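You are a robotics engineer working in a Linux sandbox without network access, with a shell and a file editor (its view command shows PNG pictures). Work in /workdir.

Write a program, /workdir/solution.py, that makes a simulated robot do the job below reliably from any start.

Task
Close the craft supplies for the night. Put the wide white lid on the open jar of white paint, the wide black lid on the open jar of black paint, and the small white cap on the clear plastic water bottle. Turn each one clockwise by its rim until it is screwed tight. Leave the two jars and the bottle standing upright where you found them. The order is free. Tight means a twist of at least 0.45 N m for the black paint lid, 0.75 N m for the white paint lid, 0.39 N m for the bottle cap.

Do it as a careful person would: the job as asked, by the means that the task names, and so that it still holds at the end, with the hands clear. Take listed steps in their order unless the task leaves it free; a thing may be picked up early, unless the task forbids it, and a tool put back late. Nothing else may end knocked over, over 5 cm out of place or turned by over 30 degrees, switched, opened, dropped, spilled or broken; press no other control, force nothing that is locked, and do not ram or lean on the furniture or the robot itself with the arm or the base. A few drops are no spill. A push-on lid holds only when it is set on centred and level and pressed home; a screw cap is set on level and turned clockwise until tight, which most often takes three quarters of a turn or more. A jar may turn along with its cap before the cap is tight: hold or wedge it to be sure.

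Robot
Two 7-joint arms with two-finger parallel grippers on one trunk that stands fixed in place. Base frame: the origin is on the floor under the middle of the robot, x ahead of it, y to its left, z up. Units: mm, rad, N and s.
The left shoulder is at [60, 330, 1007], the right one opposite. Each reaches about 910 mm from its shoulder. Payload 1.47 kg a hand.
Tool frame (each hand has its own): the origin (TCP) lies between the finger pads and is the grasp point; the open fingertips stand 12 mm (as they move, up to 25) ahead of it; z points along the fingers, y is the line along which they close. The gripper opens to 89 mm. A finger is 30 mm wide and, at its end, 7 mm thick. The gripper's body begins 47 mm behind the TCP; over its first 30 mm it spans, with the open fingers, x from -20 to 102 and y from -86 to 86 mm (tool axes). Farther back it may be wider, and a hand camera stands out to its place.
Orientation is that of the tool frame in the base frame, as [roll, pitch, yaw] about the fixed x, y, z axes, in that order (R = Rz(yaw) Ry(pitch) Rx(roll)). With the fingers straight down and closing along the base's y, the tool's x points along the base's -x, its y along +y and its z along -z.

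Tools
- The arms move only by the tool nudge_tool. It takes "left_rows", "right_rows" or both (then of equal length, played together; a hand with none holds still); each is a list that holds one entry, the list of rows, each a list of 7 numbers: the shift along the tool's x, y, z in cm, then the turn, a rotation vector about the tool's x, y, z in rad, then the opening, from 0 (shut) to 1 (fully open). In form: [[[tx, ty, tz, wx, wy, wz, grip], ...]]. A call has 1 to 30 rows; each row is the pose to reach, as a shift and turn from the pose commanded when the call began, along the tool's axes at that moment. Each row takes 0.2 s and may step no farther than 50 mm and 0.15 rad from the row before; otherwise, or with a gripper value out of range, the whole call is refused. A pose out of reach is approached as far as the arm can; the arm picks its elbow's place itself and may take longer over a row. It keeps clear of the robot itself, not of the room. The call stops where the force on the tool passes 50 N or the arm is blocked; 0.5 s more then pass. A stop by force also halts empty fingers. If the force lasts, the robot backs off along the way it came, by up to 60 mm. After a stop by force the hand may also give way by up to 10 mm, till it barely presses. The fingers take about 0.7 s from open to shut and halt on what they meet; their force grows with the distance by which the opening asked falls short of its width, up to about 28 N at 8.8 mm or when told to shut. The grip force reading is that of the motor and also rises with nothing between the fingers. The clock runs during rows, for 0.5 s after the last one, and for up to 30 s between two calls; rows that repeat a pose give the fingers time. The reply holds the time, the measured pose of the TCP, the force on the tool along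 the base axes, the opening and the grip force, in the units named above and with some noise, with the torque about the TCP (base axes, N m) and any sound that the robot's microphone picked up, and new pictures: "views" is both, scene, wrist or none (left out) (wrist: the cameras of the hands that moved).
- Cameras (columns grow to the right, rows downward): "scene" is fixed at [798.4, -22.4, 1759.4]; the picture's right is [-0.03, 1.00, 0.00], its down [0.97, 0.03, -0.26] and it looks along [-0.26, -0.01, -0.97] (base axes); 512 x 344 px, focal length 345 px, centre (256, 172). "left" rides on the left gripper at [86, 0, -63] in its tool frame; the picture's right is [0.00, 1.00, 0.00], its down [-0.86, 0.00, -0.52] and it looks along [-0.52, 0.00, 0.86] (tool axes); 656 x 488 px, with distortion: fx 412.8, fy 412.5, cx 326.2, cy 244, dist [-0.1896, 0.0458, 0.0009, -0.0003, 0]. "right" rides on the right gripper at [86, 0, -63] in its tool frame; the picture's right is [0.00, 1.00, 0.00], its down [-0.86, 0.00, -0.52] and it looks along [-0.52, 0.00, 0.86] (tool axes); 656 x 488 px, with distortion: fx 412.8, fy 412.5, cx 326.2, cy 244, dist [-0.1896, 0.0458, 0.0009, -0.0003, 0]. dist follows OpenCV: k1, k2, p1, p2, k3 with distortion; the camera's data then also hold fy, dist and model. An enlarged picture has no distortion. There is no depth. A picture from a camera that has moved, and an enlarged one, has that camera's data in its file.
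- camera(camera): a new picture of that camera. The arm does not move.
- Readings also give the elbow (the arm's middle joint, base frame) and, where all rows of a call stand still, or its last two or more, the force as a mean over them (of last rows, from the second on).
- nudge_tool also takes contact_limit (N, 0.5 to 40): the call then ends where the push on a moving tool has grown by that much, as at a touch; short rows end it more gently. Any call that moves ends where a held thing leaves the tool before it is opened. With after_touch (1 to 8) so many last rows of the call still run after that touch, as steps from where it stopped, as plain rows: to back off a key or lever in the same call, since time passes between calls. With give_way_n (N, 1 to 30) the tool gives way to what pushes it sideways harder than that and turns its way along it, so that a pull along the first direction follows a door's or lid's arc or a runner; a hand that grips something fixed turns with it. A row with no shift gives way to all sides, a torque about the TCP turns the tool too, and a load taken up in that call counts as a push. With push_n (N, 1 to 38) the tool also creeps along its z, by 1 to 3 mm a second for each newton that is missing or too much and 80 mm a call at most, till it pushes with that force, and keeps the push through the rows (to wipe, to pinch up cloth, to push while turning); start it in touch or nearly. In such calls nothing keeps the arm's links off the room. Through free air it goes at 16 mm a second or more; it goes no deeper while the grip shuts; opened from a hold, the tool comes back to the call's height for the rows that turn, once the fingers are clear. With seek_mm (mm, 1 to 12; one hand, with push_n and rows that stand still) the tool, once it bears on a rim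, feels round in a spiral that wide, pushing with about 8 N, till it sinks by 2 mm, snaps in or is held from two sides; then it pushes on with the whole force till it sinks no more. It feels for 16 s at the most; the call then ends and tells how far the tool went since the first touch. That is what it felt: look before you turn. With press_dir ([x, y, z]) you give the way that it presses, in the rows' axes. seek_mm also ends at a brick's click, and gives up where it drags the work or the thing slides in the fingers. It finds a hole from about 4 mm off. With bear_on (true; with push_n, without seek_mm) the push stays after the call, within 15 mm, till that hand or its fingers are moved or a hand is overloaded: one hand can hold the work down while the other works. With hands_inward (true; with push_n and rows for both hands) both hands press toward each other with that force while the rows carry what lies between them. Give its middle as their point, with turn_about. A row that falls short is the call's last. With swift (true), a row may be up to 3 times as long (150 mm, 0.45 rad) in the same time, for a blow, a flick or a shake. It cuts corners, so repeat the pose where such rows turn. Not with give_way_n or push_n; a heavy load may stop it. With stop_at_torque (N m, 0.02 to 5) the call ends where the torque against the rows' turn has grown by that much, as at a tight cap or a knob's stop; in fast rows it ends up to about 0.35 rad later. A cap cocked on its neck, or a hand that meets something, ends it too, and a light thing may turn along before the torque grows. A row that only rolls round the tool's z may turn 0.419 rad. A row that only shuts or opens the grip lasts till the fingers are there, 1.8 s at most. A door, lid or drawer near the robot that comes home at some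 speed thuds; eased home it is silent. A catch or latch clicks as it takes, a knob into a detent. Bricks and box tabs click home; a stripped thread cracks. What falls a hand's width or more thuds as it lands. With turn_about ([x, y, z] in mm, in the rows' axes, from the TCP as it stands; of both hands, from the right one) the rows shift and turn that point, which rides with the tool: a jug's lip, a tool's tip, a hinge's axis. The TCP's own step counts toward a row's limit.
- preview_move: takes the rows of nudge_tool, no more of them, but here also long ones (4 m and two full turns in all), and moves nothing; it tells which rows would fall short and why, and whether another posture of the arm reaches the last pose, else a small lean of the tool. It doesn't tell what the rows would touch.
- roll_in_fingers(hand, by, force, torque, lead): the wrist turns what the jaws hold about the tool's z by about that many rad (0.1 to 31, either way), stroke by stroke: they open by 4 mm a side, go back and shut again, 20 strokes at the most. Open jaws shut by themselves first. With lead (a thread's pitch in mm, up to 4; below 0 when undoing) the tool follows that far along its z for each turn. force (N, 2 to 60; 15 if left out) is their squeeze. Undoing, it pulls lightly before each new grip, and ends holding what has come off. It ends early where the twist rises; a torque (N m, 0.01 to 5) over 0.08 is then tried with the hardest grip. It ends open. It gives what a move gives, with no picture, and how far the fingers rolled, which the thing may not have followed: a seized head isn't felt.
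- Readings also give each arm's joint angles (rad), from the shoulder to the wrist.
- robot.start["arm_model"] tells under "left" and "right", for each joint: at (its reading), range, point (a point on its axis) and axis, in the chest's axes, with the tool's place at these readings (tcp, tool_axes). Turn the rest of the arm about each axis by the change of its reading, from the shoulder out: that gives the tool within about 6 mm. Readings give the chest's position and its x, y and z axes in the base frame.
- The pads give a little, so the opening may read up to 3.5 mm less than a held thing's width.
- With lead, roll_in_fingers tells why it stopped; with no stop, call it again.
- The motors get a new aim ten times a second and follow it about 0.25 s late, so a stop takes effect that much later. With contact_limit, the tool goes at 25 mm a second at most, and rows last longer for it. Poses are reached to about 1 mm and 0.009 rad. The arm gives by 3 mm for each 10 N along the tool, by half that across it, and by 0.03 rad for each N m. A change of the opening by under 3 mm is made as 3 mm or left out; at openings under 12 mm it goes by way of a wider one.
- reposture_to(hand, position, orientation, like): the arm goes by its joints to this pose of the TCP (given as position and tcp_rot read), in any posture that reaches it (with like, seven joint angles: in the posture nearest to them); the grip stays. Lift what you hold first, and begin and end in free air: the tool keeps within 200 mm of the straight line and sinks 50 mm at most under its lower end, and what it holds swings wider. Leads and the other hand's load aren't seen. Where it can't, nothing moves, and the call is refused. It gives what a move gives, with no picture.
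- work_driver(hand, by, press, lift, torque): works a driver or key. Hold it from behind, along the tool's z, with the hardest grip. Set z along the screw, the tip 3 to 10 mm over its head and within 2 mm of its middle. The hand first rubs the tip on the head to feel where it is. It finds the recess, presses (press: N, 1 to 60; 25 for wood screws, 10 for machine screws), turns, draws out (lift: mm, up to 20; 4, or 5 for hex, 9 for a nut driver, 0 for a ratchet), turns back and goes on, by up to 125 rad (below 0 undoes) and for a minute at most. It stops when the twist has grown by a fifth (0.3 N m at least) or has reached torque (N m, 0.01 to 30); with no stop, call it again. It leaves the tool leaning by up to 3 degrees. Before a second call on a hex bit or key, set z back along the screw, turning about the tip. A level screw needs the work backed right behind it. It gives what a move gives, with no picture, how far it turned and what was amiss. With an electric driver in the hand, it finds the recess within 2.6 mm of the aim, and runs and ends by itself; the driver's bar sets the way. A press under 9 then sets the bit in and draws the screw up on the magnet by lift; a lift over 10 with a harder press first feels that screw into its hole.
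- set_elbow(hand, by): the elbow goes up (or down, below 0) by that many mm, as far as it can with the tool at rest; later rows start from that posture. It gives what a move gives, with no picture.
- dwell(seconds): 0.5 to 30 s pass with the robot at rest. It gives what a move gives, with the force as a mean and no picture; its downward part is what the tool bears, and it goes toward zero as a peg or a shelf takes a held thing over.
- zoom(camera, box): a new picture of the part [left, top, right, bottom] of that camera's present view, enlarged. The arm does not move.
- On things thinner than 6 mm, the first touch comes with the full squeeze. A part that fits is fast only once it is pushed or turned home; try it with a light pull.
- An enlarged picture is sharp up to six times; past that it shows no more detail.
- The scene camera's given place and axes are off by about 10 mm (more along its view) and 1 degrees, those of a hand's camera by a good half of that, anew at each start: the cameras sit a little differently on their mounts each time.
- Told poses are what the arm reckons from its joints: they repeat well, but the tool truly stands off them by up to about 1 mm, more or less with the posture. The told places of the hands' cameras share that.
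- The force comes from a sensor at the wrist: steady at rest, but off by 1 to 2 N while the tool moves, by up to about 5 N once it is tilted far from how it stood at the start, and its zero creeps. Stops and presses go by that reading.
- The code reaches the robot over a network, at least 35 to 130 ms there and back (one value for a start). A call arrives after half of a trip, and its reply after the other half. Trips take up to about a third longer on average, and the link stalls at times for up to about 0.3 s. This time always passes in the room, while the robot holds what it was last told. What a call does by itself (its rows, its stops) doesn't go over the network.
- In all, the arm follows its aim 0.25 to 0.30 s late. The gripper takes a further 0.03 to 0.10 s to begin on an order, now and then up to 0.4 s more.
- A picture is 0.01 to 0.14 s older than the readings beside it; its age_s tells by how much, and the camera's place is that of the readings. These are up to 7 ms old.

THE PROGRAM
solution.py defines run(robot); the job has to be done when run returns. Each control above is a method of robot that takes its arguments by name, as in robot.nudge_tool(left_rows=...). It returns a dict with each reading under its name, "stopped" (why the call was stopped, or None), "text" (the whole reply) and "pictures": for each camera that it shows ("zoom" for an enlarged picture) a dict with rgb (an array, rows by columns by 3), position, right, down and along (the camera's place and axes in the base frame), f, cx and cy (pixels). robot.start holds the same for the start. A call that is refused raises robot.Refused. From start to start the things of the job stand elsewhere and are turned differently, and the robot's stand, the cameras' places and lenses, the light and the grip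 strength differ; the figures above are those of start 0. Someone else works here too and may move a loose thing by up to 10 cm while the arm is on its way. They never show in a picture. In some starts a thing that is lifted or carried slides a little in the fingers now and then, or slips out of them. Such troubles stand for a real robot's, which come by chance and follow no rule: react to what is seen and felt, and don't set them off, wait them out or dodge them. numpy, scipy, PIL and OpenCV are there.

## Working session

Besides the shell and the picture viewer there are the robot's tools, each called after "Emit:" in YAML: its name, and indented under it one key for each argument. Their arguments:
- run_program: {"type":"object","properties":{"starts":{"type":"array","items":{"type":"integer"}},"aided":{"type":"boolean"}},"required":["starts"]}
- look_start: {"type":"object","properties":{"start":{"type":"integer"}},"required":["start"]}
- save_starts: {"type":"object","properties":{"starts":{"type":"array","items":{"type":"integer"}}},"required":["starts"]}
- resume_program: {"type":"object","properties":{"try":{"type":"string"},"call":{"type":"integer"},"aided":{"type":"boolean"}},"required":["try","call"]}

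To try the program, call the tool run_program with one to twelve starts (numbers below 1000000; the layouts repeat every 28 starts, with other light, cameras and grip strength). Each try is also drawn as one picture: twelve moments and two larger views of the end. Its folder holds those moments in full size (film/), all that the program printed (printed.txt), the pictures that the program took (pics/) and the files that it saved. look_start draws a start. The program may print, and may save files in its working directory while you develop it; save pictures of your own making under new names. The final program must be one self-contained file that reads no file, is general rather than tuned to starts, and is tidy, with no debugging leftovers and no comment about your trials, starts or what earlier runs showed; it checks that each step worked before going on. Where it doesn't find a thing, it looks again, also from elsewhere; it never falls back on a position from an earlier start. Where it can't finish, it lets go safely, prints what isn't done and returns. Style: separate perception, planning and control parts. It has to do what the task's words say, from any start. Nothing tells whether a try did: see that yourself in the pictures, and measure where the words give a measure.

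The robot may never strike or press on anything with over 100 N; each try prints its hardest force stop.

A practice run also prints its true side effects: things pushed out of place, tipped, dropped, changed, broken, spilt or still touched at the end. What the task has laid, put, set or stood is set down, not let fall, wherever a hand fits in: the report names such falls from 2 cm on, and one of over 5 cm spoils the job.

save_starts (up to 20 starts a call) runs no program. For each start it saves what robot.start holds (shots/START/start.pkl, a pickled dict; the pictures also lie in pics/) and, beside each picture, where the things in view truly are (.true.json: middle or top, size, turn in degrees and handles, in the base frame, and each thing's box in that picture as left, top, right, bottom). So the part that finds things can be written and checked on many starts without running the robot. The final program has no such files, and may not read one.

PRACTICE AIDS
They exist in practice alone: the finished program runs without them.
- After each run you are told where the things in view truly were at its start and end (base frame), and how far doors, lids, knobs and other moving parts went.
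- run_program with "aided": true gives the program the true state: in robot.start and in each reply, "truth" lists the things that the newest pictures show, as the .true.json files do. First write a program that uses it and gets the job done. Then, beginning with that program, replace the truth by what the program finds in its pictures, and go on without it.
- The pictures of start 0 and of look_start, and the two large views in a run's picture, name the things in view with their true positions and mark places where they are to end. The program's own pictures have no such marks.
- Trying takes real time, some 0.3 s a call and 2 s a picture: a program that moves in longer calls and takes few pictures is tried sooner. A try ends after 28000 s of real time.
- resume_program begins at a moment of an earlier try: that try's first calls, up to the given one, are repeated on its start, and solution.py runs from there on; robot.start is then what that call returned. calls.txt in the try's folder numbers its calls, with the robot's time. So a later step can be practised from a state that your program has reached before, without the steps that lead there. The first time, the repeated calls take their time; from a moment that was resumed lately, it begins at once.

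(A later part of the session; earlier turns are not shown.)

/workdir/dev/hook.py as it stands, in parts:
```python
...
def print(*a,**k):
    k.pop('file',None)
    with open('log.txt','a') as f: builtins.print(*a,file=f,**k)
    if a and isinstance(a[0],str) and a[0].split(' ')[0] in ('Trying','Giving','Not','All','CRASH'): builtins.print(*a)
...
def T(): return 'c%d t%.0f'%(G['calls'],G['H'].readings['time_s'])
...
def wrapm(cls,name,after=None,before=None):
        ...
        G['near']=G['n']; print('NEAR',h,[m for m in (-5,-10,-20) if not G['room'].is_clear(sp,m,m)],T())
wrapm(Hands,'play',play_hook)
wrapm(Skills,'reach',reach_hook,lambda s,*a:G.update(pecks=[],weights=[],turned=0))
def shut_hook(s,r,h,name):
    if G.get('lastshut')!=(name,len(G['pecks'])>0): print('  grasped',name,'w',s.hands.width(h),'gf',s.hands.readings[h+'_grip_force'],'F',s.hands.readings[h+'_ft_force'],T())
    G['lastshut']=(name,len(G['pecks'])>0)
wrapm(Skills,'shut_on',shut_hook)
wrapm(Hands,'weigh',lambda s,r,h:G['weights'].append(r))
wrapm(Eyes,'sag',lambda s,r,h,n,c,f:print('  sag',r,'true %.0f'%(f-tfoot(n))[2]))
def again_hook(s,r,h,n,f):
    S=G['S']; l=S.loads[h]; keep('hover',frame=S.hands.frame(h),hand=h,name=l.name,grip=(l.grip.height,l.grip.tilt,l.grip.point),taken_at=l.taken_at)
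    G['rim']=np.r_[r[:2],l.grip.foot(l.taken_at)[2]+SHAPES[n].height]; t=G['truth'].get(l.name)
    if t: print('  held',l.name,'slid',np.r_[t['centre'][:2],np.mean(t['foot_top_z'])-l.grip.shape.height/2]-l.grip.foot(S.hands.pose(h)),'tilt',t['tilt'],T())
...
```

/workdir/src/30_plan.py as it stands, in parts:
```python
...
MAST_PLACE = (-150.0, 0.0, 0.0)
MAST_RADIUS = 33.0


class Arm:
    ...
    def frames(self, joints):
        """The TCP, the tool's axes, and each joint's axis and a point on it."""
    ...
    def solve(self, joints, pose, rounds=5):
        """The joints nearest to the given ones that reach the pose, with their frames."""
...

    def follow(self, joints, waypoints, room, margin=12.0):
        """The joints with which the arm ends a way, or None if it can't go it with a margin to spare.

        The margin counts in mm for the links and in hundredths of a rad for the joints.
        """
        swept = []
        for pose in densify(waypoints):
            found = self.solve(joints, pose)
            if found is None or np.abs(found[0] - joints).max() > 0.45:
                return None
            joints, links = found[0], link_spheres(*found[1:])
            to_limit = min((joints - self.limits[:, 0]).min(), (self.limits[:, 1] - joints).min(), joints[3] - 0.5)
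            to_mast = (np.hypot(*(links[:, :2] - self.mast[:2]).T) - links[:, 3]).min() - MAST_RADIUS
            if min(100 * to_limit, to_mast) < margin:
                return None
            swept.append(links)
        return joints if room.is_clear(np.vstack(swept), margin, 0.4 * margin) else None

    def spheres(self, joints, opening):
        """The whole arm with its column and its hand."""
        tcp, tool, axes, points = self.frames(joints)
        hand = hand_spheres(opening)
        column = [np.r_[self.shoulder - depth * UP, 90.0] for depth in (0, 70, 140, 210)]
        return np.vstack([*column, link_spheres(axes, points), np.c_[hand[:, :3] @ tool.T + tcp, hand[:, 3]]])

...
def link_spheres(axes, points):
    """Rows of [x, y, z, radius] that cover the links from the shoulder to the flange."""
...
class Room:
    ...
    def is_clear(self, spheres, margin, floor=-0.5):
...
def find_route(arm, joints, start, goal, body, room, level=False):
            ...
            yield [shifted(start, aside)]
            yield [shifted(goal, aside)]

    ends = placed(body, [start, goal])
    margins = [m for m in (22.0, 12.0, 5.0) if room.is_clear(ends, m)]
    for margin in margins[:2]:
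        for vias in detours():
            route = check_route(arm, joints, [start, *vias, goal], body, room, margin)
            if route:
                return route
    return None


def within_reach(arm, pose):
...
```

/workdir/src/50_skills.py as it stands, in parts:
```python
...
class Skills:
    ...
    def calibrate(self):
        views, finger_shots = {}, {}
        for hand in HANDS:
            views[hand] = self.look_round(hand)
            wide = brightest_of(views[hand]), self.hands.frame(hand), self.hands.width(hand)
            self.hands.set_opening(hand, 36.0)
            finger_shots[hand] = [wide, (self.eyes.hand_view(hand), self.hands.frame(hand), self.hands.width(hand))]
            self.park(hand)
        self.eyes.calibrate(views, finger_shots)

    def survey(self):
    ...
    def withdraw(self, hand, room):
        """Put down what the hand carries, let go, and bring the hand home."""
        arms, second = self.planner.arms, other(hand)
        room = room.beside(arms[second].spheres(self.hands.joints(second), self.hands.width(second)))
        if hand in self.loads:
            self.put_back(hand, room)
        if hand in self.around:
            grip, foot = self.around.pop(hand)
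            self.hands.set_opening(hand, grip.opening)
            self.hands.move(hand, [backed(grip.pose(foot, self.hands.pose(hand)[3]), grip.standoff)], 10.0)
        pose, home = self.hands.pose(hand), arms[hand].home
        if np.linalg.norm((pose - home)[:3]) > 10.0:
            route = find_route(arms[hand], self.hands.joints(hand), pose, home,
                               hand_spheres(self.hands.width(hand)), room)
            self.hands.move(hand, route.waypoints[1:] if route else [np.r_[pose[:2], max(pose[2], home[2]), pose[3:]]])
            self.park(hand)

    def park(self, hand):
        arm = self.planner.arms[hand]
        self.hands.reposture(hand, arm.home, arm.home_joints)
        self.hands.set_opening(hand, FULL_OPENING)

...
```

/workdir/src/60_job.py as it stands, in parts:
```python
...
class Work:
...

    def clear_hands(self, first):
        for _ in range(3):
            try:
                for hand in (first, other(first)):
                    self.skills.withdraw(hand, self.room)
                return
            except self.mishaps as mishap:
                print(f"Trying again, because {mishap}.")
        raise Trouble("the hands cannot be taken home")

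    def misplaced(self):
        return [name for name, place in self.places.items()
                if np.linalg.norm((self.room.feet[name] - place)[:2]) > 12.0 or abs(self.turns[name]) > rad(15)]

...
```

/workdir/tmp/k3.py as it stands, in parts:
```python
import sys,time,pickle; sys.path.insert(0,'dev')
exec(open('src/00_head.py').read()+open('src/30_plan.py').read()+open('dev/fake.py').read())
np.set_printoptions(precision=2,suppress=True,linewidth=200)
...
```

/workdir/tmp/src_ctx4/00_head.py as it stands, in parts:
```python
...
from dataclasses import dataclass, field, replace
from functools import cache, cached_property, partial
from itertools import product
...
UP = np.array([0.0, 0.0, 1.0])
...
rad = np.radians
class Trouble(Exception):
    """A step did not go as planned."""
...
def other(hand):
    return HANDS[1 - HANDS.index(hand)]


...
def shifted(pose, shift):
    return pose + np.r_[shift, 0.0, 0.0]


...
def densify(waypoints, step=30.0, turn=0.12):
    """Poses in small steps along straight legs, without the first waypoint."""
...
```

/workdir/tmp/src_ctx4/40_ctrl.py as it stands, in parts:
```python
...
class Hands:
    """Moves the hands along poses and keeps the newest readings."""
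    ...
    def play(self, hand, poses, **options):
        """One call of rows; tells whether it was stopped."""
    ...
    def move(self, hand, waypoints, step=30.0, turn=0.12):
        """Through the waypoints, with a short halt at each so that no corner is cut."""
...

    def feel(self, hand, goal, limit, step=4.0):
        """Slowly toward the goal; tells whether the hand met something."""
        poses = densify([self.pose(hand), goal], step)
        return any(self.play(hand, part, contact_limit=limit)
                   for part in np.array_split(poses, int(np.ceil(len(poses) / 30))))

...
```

Emit:
run_program:
  starts: [20]
  aided: true

```text
start 20: the program ran to its end; ended at 1211 s after 702 calls; force stops 0; side effects: none; picture: runs/028_start20/film.png
truly, at the start (base frame, mm): white paint jar middle [441.0, 86.0, 793.0], turned 22.0 degrees; black paint jar middle [448.0, -147.0, 793.0], turned 6.0 degrees; water bottle middle [654.0, 60.0, 854.0], turned 113.0 degrees; white paint lid middle [530.0, 170.0, 766.0], turned -90.0 degrees; black paint lid middle [530.0, -170.0, 766.0], turned -90.0 degrees
truly, at the end (base frame, mm): white paint jar middle [441.0, 85.0, 793.0], turned 22.0 degrees; black paint jar middle [502.0, -41.0, 793.0], turned 6.0 degrees; water bottle middle [654.0, 60.0, 854.0], turned 113.0 degrees; black paint lid middle [523.0, -233.0, 766.0], turned 167.0 degrees; white paint lid middle [441.0, 85.0, 823.0], turned -19.0 degrees
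truly, parts that move: loaded glue stick slides from 0 (shut) to 126 (open) mm: 0 at the start, 0 to 0 on the way, 0 at the end; glue gun trigger turns from 0 (shut) to 17 (open) degrees: -0 at the start, -0 to -0 on the way, -0 at the end
Trying again, because the right hand does not hold the black lid.
Trying again, because the black lid does not go on as it sits in the fingers.
Trying again, because the black lid does not go on as it sits in the fingers.
Trying again, because the black lid does not go on as it sits in the fingers.
Trying again, because the black lid does not go on as it sits in the fingers.
Trying again, because the left hand fell short of its aim.
Giving up, because enough.
Not done: the black lid is not screwed tight; the cap is not screwed tight; the black jar is not back in its place.
```

```bash
cd /workdir && grep -v "  locate" runs/028_start20/log.txt | cut -c1-330 | grep -v "^left_\|^right_\|^chest"
```

```text
calibrated table 760.2 [-1.8  0.6 -7.2] [-0.9 -1.7 -0.7] c28 t35
survey {'black jar': ([449.0, -148.0], 1.3), 'white jar': ([442.0, 85.0], 1.4), 'bottle': ([655.0, 60.0], 0.7), 'black lid': ([531.0, -171.0], 1.0), 'white lid': ([530.0, 170.0], 0.5), 'cap': ([671.0, -132.0], 1.8)} c32 t35
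== close black jar hold left -70 t23 lean 20 stroke [-52.5 -87.5] pick -56 tallest 50.0 plan 0.1s
  grasped black jar w 60.0 gf 27.8 F [0.0, 0.2, 0.1] c39 t58
  grasped black lid w 60.4 gf 27.9 F [0.0, -0.6, 0.9] c45 t67
  held black lid slid [ 0.  -0.1  0.6] tilt 0 c47 t71
INJECT false hit black lid c47 t71
  at [ 0.9  5.2 -0.2]
  grasped black lid w 60.9 gf 28.1 F [0.2, -0.3, 0.6] c53 t81
Trying again, because the right hand does not hold the black lid.
survey {'black jar': ([448.0, -148.0], 1.3), 'white jar': ([442.0, 85.0], 1.4), 'bottle': ([655.0, 60.0], 0.8), 'black lid': ([525.0, -233.0], 1.1), 'white lid': ([530.0, 170.0], 0.5), 'cap': ([671.0, -132.0], 1.8)} c72 t112
== close black jar hold left -40 t23 lean 20 stroke [-22.5 -57.5] pick -18 tallest 50.0 plan 0.1s
  grasped black jar w 59.7 gf 27.5 F [0.3, 0.9, -0.2] c79 t128
  grasped black lid w 60.4 gf 27.9 F [-0.4, -0.4, 0.5] c85 t138
  held black lid slid [ 0.7 -0.3  0.6] tilt 180 c87 t142
  SETON black lid pecks 38 at [-3.8 -3.3] z [ 0.1  0.1  0.1  0.   0.1 -0.1  0.   0.  -0.   0.2 -0.  -0.2  0.1  0.2 -0.1  0.3 -0.1 -0.1  0.   0.   0.1  0.2  0.2  0.2  0.1  0.2  0.2  0.1  0.1  0.2  0.2  0.2 -0.   0.1  0.2  0.3  0.1  0.1  0.3  0.2] c167 t263
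Trying again, because the black lid does not go on as it sits in the fingers.
  set down [ 524.  -232.6  759.5] weights [] c170 t274
survey {'black jar': ([447.0, -149.0], 1.5), 'white jar': ([442.0, 85.0], 1.4), 'bottle': ([655.0, 60.0], 0.7), 'black lid': ([525.0, -234.0], 1.2), 'white lid': ([530.0, 170.0], 0.5), 'cap': ([671.0, -132.0], 1.8)} c185 t297
== close black jar hold left -25 t23 lean 20 stroke [ -7.5 -42.5] pick -3 tallest 50.0 plan 0.5s
DEVIATE 3.07 left [0.36, 0.7, 0.72, 2.18, -2.43, 1.1, 2.5] [-1.22, -1.15, 2.33, 2.2, 0.64, -0.63, 0.64]
  grasped black jar w 61.5 gf 28.0 F [0.3, 0.7, -0.1] c191 t313
  grasped black lid w 60.9 gf 27.7 F [-0.5, -1.0, -0.2] c197 t322
  held black lid slid [ 0.6 -0.4  0.7] tilt 179 c199 t326
  SETON black lid pecks 38 at [4.2 0.9] z [ 0.4  0.   0.  -0.1  0.   0.   0.2  0.1  0.   0.1 -0.1  0.   0.3  0.1  0.   0.2  0.1 -0.1  0.1  0.  -0.1  0.1  0.1 -0.1 -0.1  0.   0.1  0.  -0.1 -0.2  0.   0.1  0.2 -0.1 -0.1  0.   0.  -0.1  0.  -0.3] c279 t448
Trying again, because the black lid does not go on as it sits in the fingers.
  set down [ 523.8 -232.8  759.6] weights [] c282 t459
survey {'black jar': ([446.0, -149.0], 1.1), 'white jar': ([442.0, 85.0], 1.4), 'bottle': ([655.0, 60.0], 0.7), 'black lid': ([525.0, -234.0], 1.2), 'white lid': ([530.0, 170.0], 0.5), 'cap': ([671.0, -132.0], 1.8)} c297 t483
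== close white jar hold right 70 t23 lean 20 stroke [87.5 52.5] pick 86 tallest 50.0 plan 1.8s
  grasped white jar w 60.4 gf 28.4 F [2.5, -2.5, -0.2] c304 t500
  grasped white lid w 60.0 gf 28.3 F [0.3, 0.0, 0.4] c310 t510
  held white lid slid [0.1 2.2 0.4] tilt 0 c312 t514
INJECT false hit white lid c312 t514
  at [-2.6 -3.3 -0.1]
  grasped white lid w 60.9 gf 28.0 F [0.3, -0.1, 0.0] c318 t524
  strokes turned 278 [(0.07, 0.3, 1), (0.07, 3.7, 0), (0.08, 4.3, 0), (0.09, 4.5, 0), (0.07, 4.2, 0), (0.08, 5.0, 0), (0.08, 2.2, 0), (0.1, 4.1, 0), (0.05, 0.4, 1)]
  TIGHTEN True needed 0.75 zero 0.02 0.19 0.28 0.35 0.42 0.48 0.56 0.64 0.69 0.78 0.84 0.91 1.00 F [2.7, -2.4, 1.8] c362 t606
survey {'black jar': ([446.0, -149.0], 1.1), 'white jar': ([441.0, 85.0], 0.2), 'bottle': ([655.0, 60.0], 0.7), 'black lid': ([525.0, -234.0], 1.2), 'cap': ([671.0, -132.0], 1.8)} c377 t630
== carry black jar right t90 [27.5 27.5] to [540. -80.] lift 12 2 tallest 50.0 plan 2.3s
  grasped black jar w 61.2 gf 27.8 F [-0.1, -0.8, -0.8] c384 t646
  set down [540.4 -79.7 759.7] weights [1.3 1.2 1.5 1.5 1.3] c396 t664
survey {'black jar': ([543.0, -80.0], 2.1), 'white jar': ([441.0, 85.0], 0.2), 'bottle': ([655.0, 60.0], 0.7), 'black lid': ([525.0, -234.0], 1.2), 'cap': ([671.0, -132.0], 1.8)} c405 t674
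== close black jar hold left -25 t23 lean 20 stroke [ -7.5 -42.5] pick 12 tallest 50.0 plan 0.1s
  grasped black lid w 59.7 gf 27.6 F [-2.1, -0.9, 2.5] c418 t700
  held black lid slid [ 1.  -0.7  0.8] tilt 179 c420 t706
  SETON black lid pecks 38 at [-1.7  2.9] z [-0.  -0.1  0.2 -0.1 -0.  -0.2 -0.  -0.   0.1  0.1  0.1 -0.1 -0.  -0.1 -0.   0.2 -0.1  0.2 -0.   0.  -0.1 -0.1  0.1 -0.  -0.  -0.  -0.  -0.  -0.  -0.2  0.1 -0.  -0.1 -0.2 -0.2 -0.2 -0.  -0.  -0.2 -0. ] c500 t828
Trying again, because the black lid does not go on as it sits in the fingers.
  set down [ 522.6 -233.3  759.7] weights [] c503 t840
survey {'black jar': ([542.0, -81.0], 1.8), 'white jar': ([441.0, 85.0], 0.2), 'bottle': ([655.0, 60.0], 0.7), 'black lid': ([524.0, -234.0], 1.3), 'cap': ([671.0, -132.0], 1.8)} c518 t863
== carry black jar right t90 [31.1 31.1] to [540. -40.] lift 12 2 tallest 50.0 plan 5.1s
  grasped black jar w 61.5 gf 27.5 F [-0.2, -0.6, -0.7] c525 t882
  set down [540.4 -39.7 759. ] weights [1.6 1.6 1.5] c533 t894
survey {'black jar': ([542.0, -41.0], 1.5), 'white jar': ([441.0, 85.0], 0.2), 'bottle': ([655.0, 60.0], 0.7), 'black lid': ([524.0, -234.0], 1.3), 'cap': ([671.0, -132.0], 1.8)} c542 t905
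== close black jar hold right 130 t23 lean 20 stroke [147.5 112.5] pick -186 tallest 50.0 plan 2.4s
  grasped black lid w 60.4 gf 27.4 F [0.1, 0.0, 0.4] c555 t936
  held black lid slid [-1.3  1.3  0.7] tilt 180 c559 t951
  SETON black lid pecks 38 at [3.4 1.7] z [-0.5 -0.4 -0.4 -0.2 -0.2 -0.1 -0.4 -0.3 -0.4 -0.5 -0.3 -0.1 -0.4 -0.3 -0.5 -0.5 -0.7 -0.4 -0.5  0.1 -0.5 -0.2 -0.6 -0.3 -0.4 -0.3 -0.4 -0.6 -0.5 -0.5 -0.5 -0.4 -0.6 -0.5 -0.2 -0.1 -0.5 -0.4 -0.3 -0.3] c639 t1074
Trying again, because the black lid does not go on as it sits in the fingers.
  set down [ 524.4 -233.2  759.9] weights [] c644 t1096
survey {'black jar': ([541.0, -41.0], 1.7), 'white jar': ([441.0, 85.0], 0.2), 'bottle': ([655.0, 60.0], 0.7), 'black lid': ([523.0, -234.0], 1.0), 'cap': ([671.0, -132.0], 1.9)} c659 t1121
== carry black jar right t90 [31. 31.] to [500. -40.] lift 12 2 tallest 50.0 plan 5.9s
  grasped black jar w 61.5 gf 27.6 F [0.2, -0.7, -1.0] c666 t1142
  set down [500.6 -40.2 758.9] weights [1.8 1.5 1.5] c674 t1154
survey {'black jar': ([502.0, -41.0], 1.3), 'white jar': ([441.0, 85.0], 0.2), 'bottle': ([655.0, 60.0], 0.7), 'black lid': ([523.0, -234.0], 1.0), 'cap': ([671.0, -132.0], 1.8)} c683 t1164
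== close black jar hold right 10 t23 lean 20 stroke [27.5 -7.5] pick 54 tallest 50.0 plan 1.7s
DEVIATE 2.05 right [0.59, 0.87, 0.33, 2.37, 0.69, -1.38, -0.17] [-1.3, -1.18, 2.23, 2.55, 0.44, -0.78, 0.99]
MOVE from [ 329.7   399.9  1076.9    -0.      1.22] [-0.09 -1.01 -0.15  2.58 -0.07  1.23 -0.18] to [[ 432.96 -118.04  962.      0.47    1.57]
 [ 535.66 -216.26  847.      0.95    1.92]] ended [423.   -68.3  972.6    0.43   1.53] [ 0.08  0.32  0.88  1.75 -0.3   1.19  1.47] 
 time_s: 1184.7
left hand out of reach, approached as far as the arm can: row 4 (row 4: the arm would meet the other arm; short by 24.0 mm and 0.017 rad)
left joints allow a turn about the tool's z of: [0.524, -1.222]
Trying again, because the left hand fell short of its aim.
Giving up, because enough.
Not done: the black lid is not screwed tight; the cap is not screwed tight; the black jar is not back in its place.
END c702 t1211 real 2187
```

View /workdir/runs/028_start20/film.png

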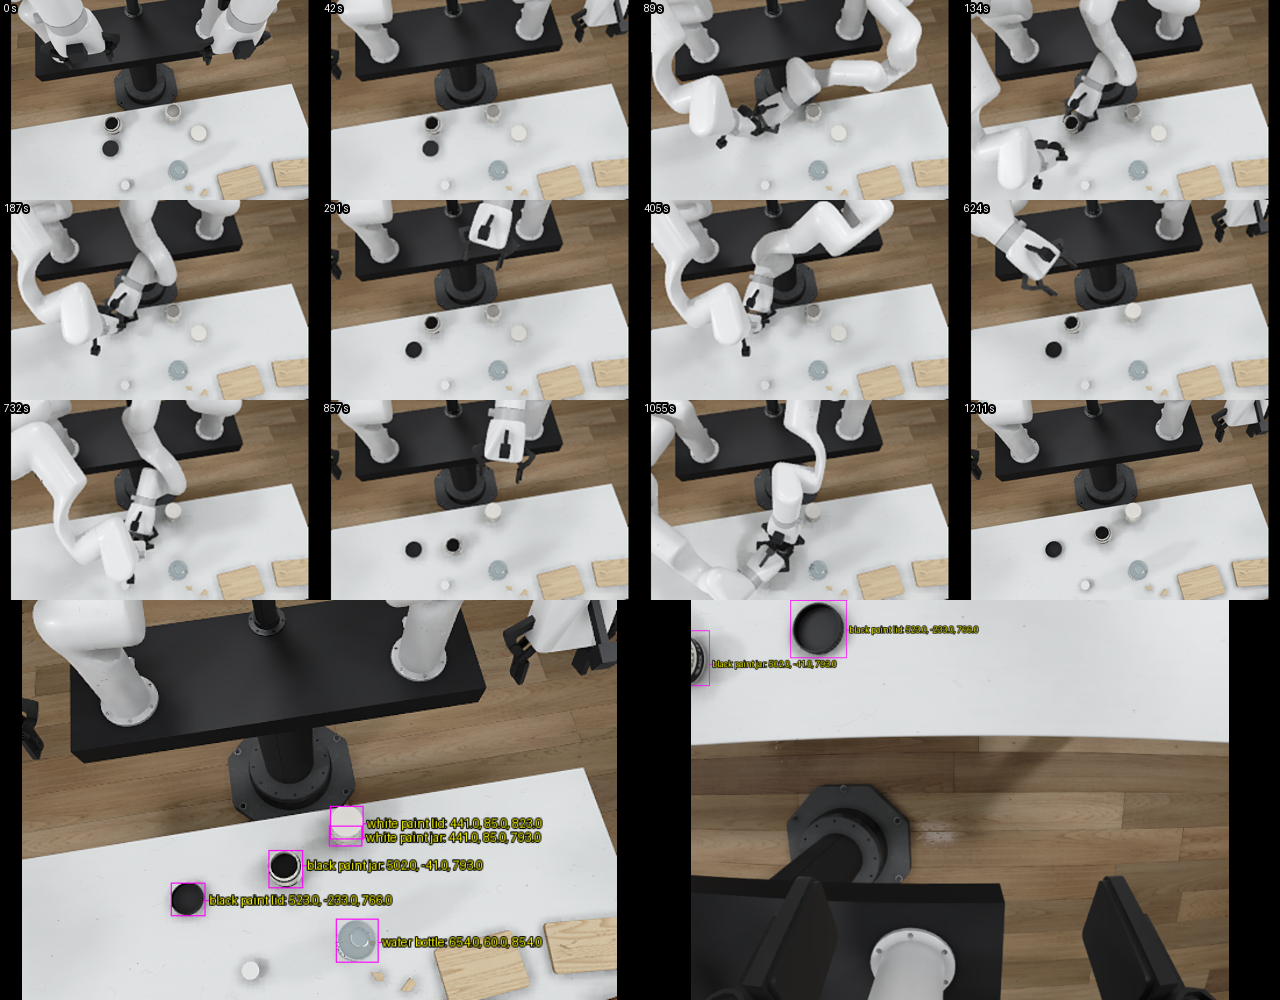

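```bash
cd /workdir && grep -l "left the tool" runs/*/printed.txt runs/*/log.txt 2>/dev/null; grep -h -B6 "left the tool" runs/013_start*/printed.txt runs/015*/log.txt runs/016*/log.txt runs/017*/log.txt runs/018*/log.txt 2>/dev/null | cut -c1-220 | head -70
```

```text
runs/017_start37/printed.txt
runs/017_start37/log.txt
  locate black lid moved [-0.4  0.  -0.2] err [-2.3 -0.8 -0.6] score 0.56
  grasped black lid w 60.3 gf 28.1 F [0.0, -0.3, 0.1] c148 t170
    black lid c151 t173 (array([ 1.6,  1.6, -0.2]), 0) w 60.3 28.0 [0.2, -0.3, -0.1] [0.05, 0.03, -0.02]
    black lid c153 t174 (array([2. , 1.4, 0.5]), 0) w 60.3 27.1 [0.3, -0.4, -0.1] [0.06, 0.04, -0.03]
    black lid c155 t176 (array([1.6, 1.7, 0.1]), 0) w 60.3 27.7 [0.3, -0.3, -0.3] [0.05, 0.05, -0.02]
    black lid c157 t177 (array([2.2, 0.7, 0.2]), 1) w 60.3 27.4 [0.2, -0.3, 0.1] [0.04, 0.02, -0.01]
   STOP stopped in row 3 (right hand): the held thing left the tool; the commanded pose is now the measured one c158 t177
Trying the right hand was stopped: stopped in row 3 (right hand): the held thing left the tool; the commanded pose is now the measured one c158 t179
```

```bash
cd /workdir && cut -c1-200 runs/017_start37/log.txt | head -20; echo ...;  grep -n "locate\|grasped\|Trying\|STOP\|SOUND" runs/017_start37/log.txt | cut -c1-160 | head -40; grep -n "def _run" -A40 runs/017_start37/solution.py | head -60
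```

```text
calibrated table 759.6 [ 1.6 -4.9 -5.4] [2.5 0.9 4.6] c28 t36
survey {'black jar': ([608.0, 42.0], 1.4), 'white jar': ([493.0, 274.0], 1.5), 'bottle': ([857.0, 74.0], 1.8), 'black lid': ([529.0, -169.0], 1.6), 'white lid': ([529.0, 169.0], 1.4), 'cap': ([668.0, 
  locate white lid moved [ 1.9  0.2 -0.3] err [ 0.6 -0.4 -0.7] score 0.37
  locate white lid moved [ 0.3 -0.4  0. ] err [ 0.9 -0.8 -0.7] score 0.26
  grasped white lid w 60.3 gf 27.7 F [0.5, -1.7, 0.6] c38 t54
    white lid c41 t57 (array([-1.2,  0.4,  0.5]), 0) w 60.3 27.7 [0.7, -1.6, 0.5] [0.22, 0.07, -0.06]
    white lid c43 t59 (array([-2. ,  0.8,  1.3]), 0) w 60.3 27.7 [0.6, -1.6, 0.7] [0.2, 0.06, -0.07]
    white lid c45 t60 (array([-2.1,  0.8,  1. ]), 0) w 60.3 28.0 [0.6, -1.5, 0.9] [0.2, 0.05, -0.05]
    white lid c47 t62 (array([-2.3,  0.7,  1. ]), 1) w 60.3 27.8 [0.6, -1.6, 0.7] [0.21, 0.06, -0.06]
    white lid c49 t63 (array([-2.2,  0.7,  1.5]), 0) w 60.3 28.0 [0.7, -1.7, 0.7] [0.23, 0.07, -0.06]
    white lid c51 t64 (array([-2. ,  1. ,  0.7]), 0) w 60.3 27.5 [0.5, -1.9, 0.8] [0.26, 0.04, -0.08]
    white lid c53 t66 (array([-1.4,  0.8,  1.4]), 0) w 60.3 27.4 [0.8, -1.8, 0.6] [0.24, 0.08, -0.07]
    white lid c55 t67 (array([-1.4,  0.2,  0.2]), 1) w 60.3 28.2 [0.6, -1.7, 0.7] [0.23, 0.04, -0.07]
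    white lid c57 t69 (array([-1.4, -0.1,  0.9]), 0) w 60.1 27.7 [0.7, -1.6, 0.7] [0.23, 0.06, -0.06]
    white lid c59 t70 (array([-1. ,  0.4,  1.1]), 0) w 60.1 27.3 [0.7, -1.8, 0.7] [0.24, 0.07, -0.07]
    white lid c61 t72 (array([-0.7,  0.6,  1.1]), 0) w 60.1 27.1 [0.8, -1.6, 0.7] [0.23, 0.07, -0.06]
    white lid c63 t73 (array([-0.6,  0.3,  1.2]), 1) w 60.1 27.1 [0.6, -1.8, 0.9] [0.25, 0.04, -0.08]
    white lid c65 t74 (array([-0.5,  0.9,  0.8]), 1) w 60.1 26.4 [0.9, -1.7, 0.5] [0.24, 0.09, -0.05]
    white lid c67 t76 (array([0. , 0.4, 0.5]), 1) w 60.1 26.6 [0.5, -1.7, 1.0] [0.23, 0.02, -0.06]
    white lid c69 t77 (array([-0.9,  0.5,  0.3]), 1) w 60.1 26.2 [0.7, -1.7, 1.0] [0.23, 0.06, -0.07]
...
3:  locate white lid moved [ 1.9  0.2 -0.3] err [ 0.6 -0.4 -0.7] score 0.37
4:  locate white lid moved [ 0.3 -0.4  0. ] err [ 0.9 -0.8 -0.7] score 0.26
5:  grasped white lid w 60.3 gf 27.7 F [0.5, -1.7, 0.6] c38 t54
25:  locate cap moved [-0.1  0.4 -0.4] err [-1.9  0.1 -0.8] score 0.33
26:  locate cap moved [ 0.1 -0.6  0.8] err [-1.8 -0.4  0. ] score 0.25
27:  grasped cap w 31.2 gf 28.1 F [-0.1, -0.4, 0.1] c93 t111
47:  locate black lid moved [-0.4 -1.4  0. ] err [-1.9 -0.8 -0.4] score 0.57
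48:  locate black lid moved [-0.4  0.  -0.2] err [-2.3 -0.8 -0.6] score 0.56
49:  grasped black lid w 60.3 gf 28.1 F [0.0, -0.3, 0.1] c148 t170
54:   STOP stopped in row 3 (right hand): the held thing left the tool; the commanded pose is now the measured one c158 t177
55:Trying the right hand was stopped: stopped in row 3 (right hand): the held thing left the tool; the commanded pose is now the measured one c158 t179
58:  locate bottle moved [ 2.2 -1.1 -0.3] err [ 0.4 -1.3 -0.7] score 0.50
59:  locate bottle moved [ 0.1 -0.3 -0.5] err [ 0.5 -1.6 -1.2] score 0.44
60:  grasped bottle w 61.2 gf 27.9 F [-1.6, 4.4, -2.6] c180 t209
80:  locate black jar moved [ 1.2  0.8 -1. ] err [-0.   0.1 -1.4] score 0.72
81:  locate black jar moved [-0.1 -0.1 -0.9] err [-0.1  0.  -2.3] score 0.52
82:  grasped black jar w 60.3 gf 28.3 F [0.2, 0.7, -0.9] c236 t267
1616:def _run(robot):
1617-    W=Work(robot); S=W.skills; H=S.hands; P=S.planner
1618-    for h in HANDS: S.park(h)
1619-    S.calibrate()
1620-    for name in ['white lid','cap','black lid','bottle','black jar']:
1621-        room=S.survey()
1622-        if name not in room.feet: print('missing',name); continue
1623-        h=P.nearer_first(room.feet[name])[0]; sh=SHAPES[name]
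1624-        g=lid_grip(sh,rad(20)) if sh in LEANS else CARRIES[sh][0 if sh==BOTTLE else 1]
1625-        pick=next(P.picks(h,name,g,P.arms[h].radial(room.feet[name]),P.with_other_home(room,h)),None)
1626-        if not pick: print('no pick',name); continue
1627-        try:
1628-            S.grasp(pick,room); p0=H.pose(h); up=shifted(p0,(100 if sh in LEANS else 14)*UP); S.loads[h]=Load(name,g,p0); del S.around[h]
1629-            H.move(h,[up],20)
1630-            for k in range(16):
1631-                H.move(h,[shifted(up,np.array([-15*((k+1)%2),0,0]))],8); S.eyes.hand_view(h); t=G['truth'].get(name)
1632-                print('   ',name,T(),t and (tfoot(name)-g.foot(H.pose(h)),t['tilt']),'w',H.width(h),H.readings[h+'_grip_force'],H.readings[h+'_ft_force'],H.readings[h+'_wrist_torque'])
1633-                S.check_hold(h,name)
1634-        except Trouble as e: print('Trying',e,T()); S.eyes.hand_view(h); keep('lost')
1635-        S.withdraw(h,room); S.eyes.scene_view(); print('after',true(name))
```

```bash
cd /workdir && python3 - <<'EOF'
import re,glob
for f in sorted(glob.glob('runs/01[78]_start*/log.txt')):
    seq={}
    for l in open(f):
        m=re.match(r'\s+(\w+ ?\w*) c\d+ t(\d+) \(array\(\[(.*?)\]\), (\d+)\)',l)
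        if m: seq.setdefault(m.group(1),[]).append((round(float(m.group(3).split(',')[2])),int(m.group(4))))
    print(f)
    for k,v in seq.items(): print('   ',k,'dz',[a for a,b in v],'maxtilt',max(b for a,b in v))
EOF
```

```text
runs/017_start13/log.txt
    white lid dz [1, 1, 0, 1, 1, 1, 0, 0, 0, 1, 1, 1, 0, 0, 0, 0] maxtilt 0
    cap dz [1, 1, 0, 1, 1, 0, 0, 0, 0, 1, 0, 0, 0, 0, 0, 0] maxtilt 0
    black lid dz [1, 1, 1, 0, 0, 1, 1, 1, 1, 1, 1, 1, 1, 1, 1, 1] maxtilt 0
    bottle dz [-15, -15, -15, -15, -15, -16, -15, -16, -15, -16, -14, -16, -14, -15, -13, -14] maxtilt 2
    black jar dz [0, 1, 1, 0, 0, 1, 1, 1, 0, 0, 0, 0, 1, 1, 0, 0] maxtilt 0
runs/017_start37/log.txt
    white lid dz [0, 1, 1, 1, 2, 1, 1, 0, 1, 1, 1, 1, 1, 0, 0, 0] maxtilt 1
    cap dz [0, 1, 1, 0, 1, 1, 0, 0, 0, 2, 0, 1, 1, 1, 1, 1] maxtilt 2
    black lid dz [0, 0, 0, 0] maxtilt 1
    bottle dz [-14, -13, -13, -13, -14, -13, -13, -14, -14, -13, -13, -13, -14, -13, -13, -13] maxtilt 0
    black jar dz [3, 2, 2, 2, 2, 2, 2, 2, 2, 3, 2, 2, 2, 3, 2, 2] maxtilt 1
runs/017_start41/log.txt
    white lid dz [-1, -1, -1, -1, -2, -1, -1, -1, -1, -2, -1, -2, -1, -1, -1, -1] maxtilt 3
    cap dz [0, 0, 0, 0, 0, 1, -1, 0, 0, 0, 0, 0, 0, 0, -1, 0] maxtilt 0
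    black lid dz [0, 0, 0, 0, 0, 0, 0, 0, 0, 0, 0, 0, 0, 0, 0, 0] maxtilt 1
    bottle dz [-14, -15, -15, -15, -14, -14, -14, -15, -15, -15, -14, -14, -14, -16, -14, -16] maxtilt 1
    black jar dz [0, 0, 1, 0, 0, 0, 0, 0, 1, 0, 1, 1, 0, 1, 0, 1] maxtilt 1
runs/017_start9/log.txt
    white lid dz [1, 0, 0, 1, 0, 1, 1, 0, 0, 0, 1, 0, 0, 0, 1, 0] maxtilt 1
    cap dz [-2, -2, -2, -2, -2, -2, -2, -1, -2, -2, -1, -2, -2, -2, -3, -2] maxtilt 1
    black lid dz [-1, -1, -1, -1, -1, -2, -2, -2, -1, -1, -2, -2, -2, -2, -1, -2] maxtilt 1
    bottle dz [1, 1, 1, 0, 0, 0, 1, 0, 1, 0, 1, 1, 0, 1, 1, 0] maxtilt 1
    black jar dz [1, 0, 1, 0, 1, 1, 0, -4, -4, -5, -4, -4, -4, -11, -11, -10] maxtilt 6
runs/018_start6/log.txt
```

```bash
cd /workdir && python3 - <<'EOF'
p='src/30_plan.py'; s=open(p).read()
old=s[s.index('    def follow(self, joints, waypoints, room, margin=12.0):'):s.index('    def spheres(self, joints, opening):')]
new='''    def leeway(self, joints, links):
        """The least of the links' gaps to the mast, in mm, and the joints' to their ends, in hundredths of a rad."""
        to_end = min((joints - self.limits[:, 0]).min(), (self.limits[:, 1] - joints).min(), joints[3] - LEAST_BEND)
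        to_mast = (np.hypot(*(links[:, :2] - self.mast[:2]).T) - links[:, 3]).min() - MAST_RADIUS
        return min(100 * to_end, to_mast)

    def follow(self, joints, waypoints, room, margin=12.0):
        """The joints with which the arm ends a way, or None if it can't go it with a margin to spare."""
        swept, least = [], min(margin, self.leeway(joints, link_spheres(*self.frames(joints)[2:])) - 1.0)
        for pose in densify(waypoints):
            found = self.solve(joints, pose)
            if found is None or np.abs(found[0] - joints).max() > 0.45:
                return None
            joints = found[0]
            swept.append(link_spheres(*found[1:]))
            if self.leeway(joints, swept[-1]) < least:
                return None
        return joints if room.is_clear(np.vstack(swept), margin, 0.4 * margin) else None

'''
s=s.replace(old,new).replace('MAST_RADIUS = 33.0\n','MAST_RADIUS = 33.0\nLEAST_BEND = 0.5\n')
open(p,'w').write(s)

p='src/50_skills.py'; s=open(p).read()
old=s[s.index("            self.hands.move(hand, route.waypoints[1:] if route else [np.r_[pose[:2], max(pose[2], home[2]), pose[3:]]])"):s.index("            self.park(hand)\n\n    def park")]
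new='''            if route:
                self.hands.move(hand, route.waypoints[1:])
            else:
                self.hands.rise(hand, home[2])
'''
s=s.replace(old,new)
open(p,'w').write(s)

p='src/40_ctrl.py'; s=open(p).read()
s=s.replace('''    def feel(self, hand''','''    def rise(self, hand, z):
        """Straight up to a height, or as far as the arm gets."""
        pose = self.pose(hand)
        self.play(hand, densify([pose, shifted(pose, max(z - pose[2], 0.0) * UP)]))

    def feel(self, hand''')
open(p,'w').write(s)

p='src/60_job.py'; s=open(p).read()
old=s[s.index("    def clear_hands(self, first):"):s.index("    def misplaced(self):")]
new='''    def clear_hands(self, first):
        """Take both hands home; if one is in the other's way, in the other order."""
        for leader in (first, first, other(first), first):
            try:
                for hand in (leader, other(leader)):
                    self.skills.withdraw(hand, self.room)
                return
            except self.mishaps as mishap:
                print(f"Trying again, because {mishap}.")
        raise Trouble("the hands cannot be taken home")

'''
s=s.replace(old,new)
open(p,'w').write(s)
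p='src/00_head.py'; s=open(p).read()
s=s.replace("cached_property, partial","cached_property")
open(p,'w').write(s)
p='dev/hook.py'; s=open(p).read()
s=s.replace("wrapm(Hands,'play',play_hook)\n","""wrapm(Hands,'play',play_hook)
wrapm(Hands,'rise',lambda s,r,h,z:print('RISE',h,s.pose(h),T()))
_mv0=Hands.move
def _move(s,hand,wps,*a):
    p0=s.pose(hand)
    try: return _mv0(s,hand,wps,*a)
    except Trouble:
        with np.printoptions(precision=2): print('MOVEFAIL from',p0,'to',np.array(wps)[-1],'ended',s.pose(hand),s.joints(hand),[l for l in s.readings['text'].splitlines() if not l.startswith(('left_','right_','chest','time'))])
        raise
Hands.move=_move
""")
open(p,'w').write(s)
EOF
cat tmp/sum.py; ./build.sh dev
```

```text
import sys,glob,re,numpy as np
fs=[f for a in sys.argv[1:] for f in sorted(glob.glob(f'/workdir/runs/{a}*/log.txt'),key=lambda f:int(re.search(r'start(\d+)',f)[1]))]
for f in fs:
    L=open(f).read().splitlines(); out=[]
    for l in L:
        w=l.split()
        if not w: continue
        if w[0]=='==': out.append('| '+w[1][:5]+' '+w[2]+(' T'+l.split('tallest ')[1][:2] if 'tallest 50' not in l else '')+(' L'+l.split('lift ')[1][:2] if 'lift' in l and 'lift 12' not in l else '')+(' %.0fs'%float(l.split('plan ')[1][:-1]) if float(l.split('plan ')[1][:-1])>10 else ''))
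        elif w[0]=='SETON': out.append('p'+re.search(r'pecks (-?\d+)',l)[1])
        elif w[0]=='strokes': out.append(w[2]+'d')
        elif w[0]=='TIGHTEN':
            tw=[float(x) for x in l.split('zero ')[1].split(' F')[0].split()[1:]] or [0]; out.append('%s%.2f/%d'%('' if w[1]=='True' else '!',max(tw),len(tw)))
        elif w[0] in('Trying','Giving','STOP','SOUND','CRASH','Not','DEVIATE','NEAR'): out.append('<<'+l.strip().replace('Trying again, because the ','')[:18 if w[0]=='DEVIATE' else 70]+'>>')
    gf=[float(x) for x in re.findall(r'gf ([\d.]+)',' '.join(L))]
    print(f.split('/')[-2],'gf%.0f'%np.median(gf or [0]),' '.join(out))
1761 lines
```

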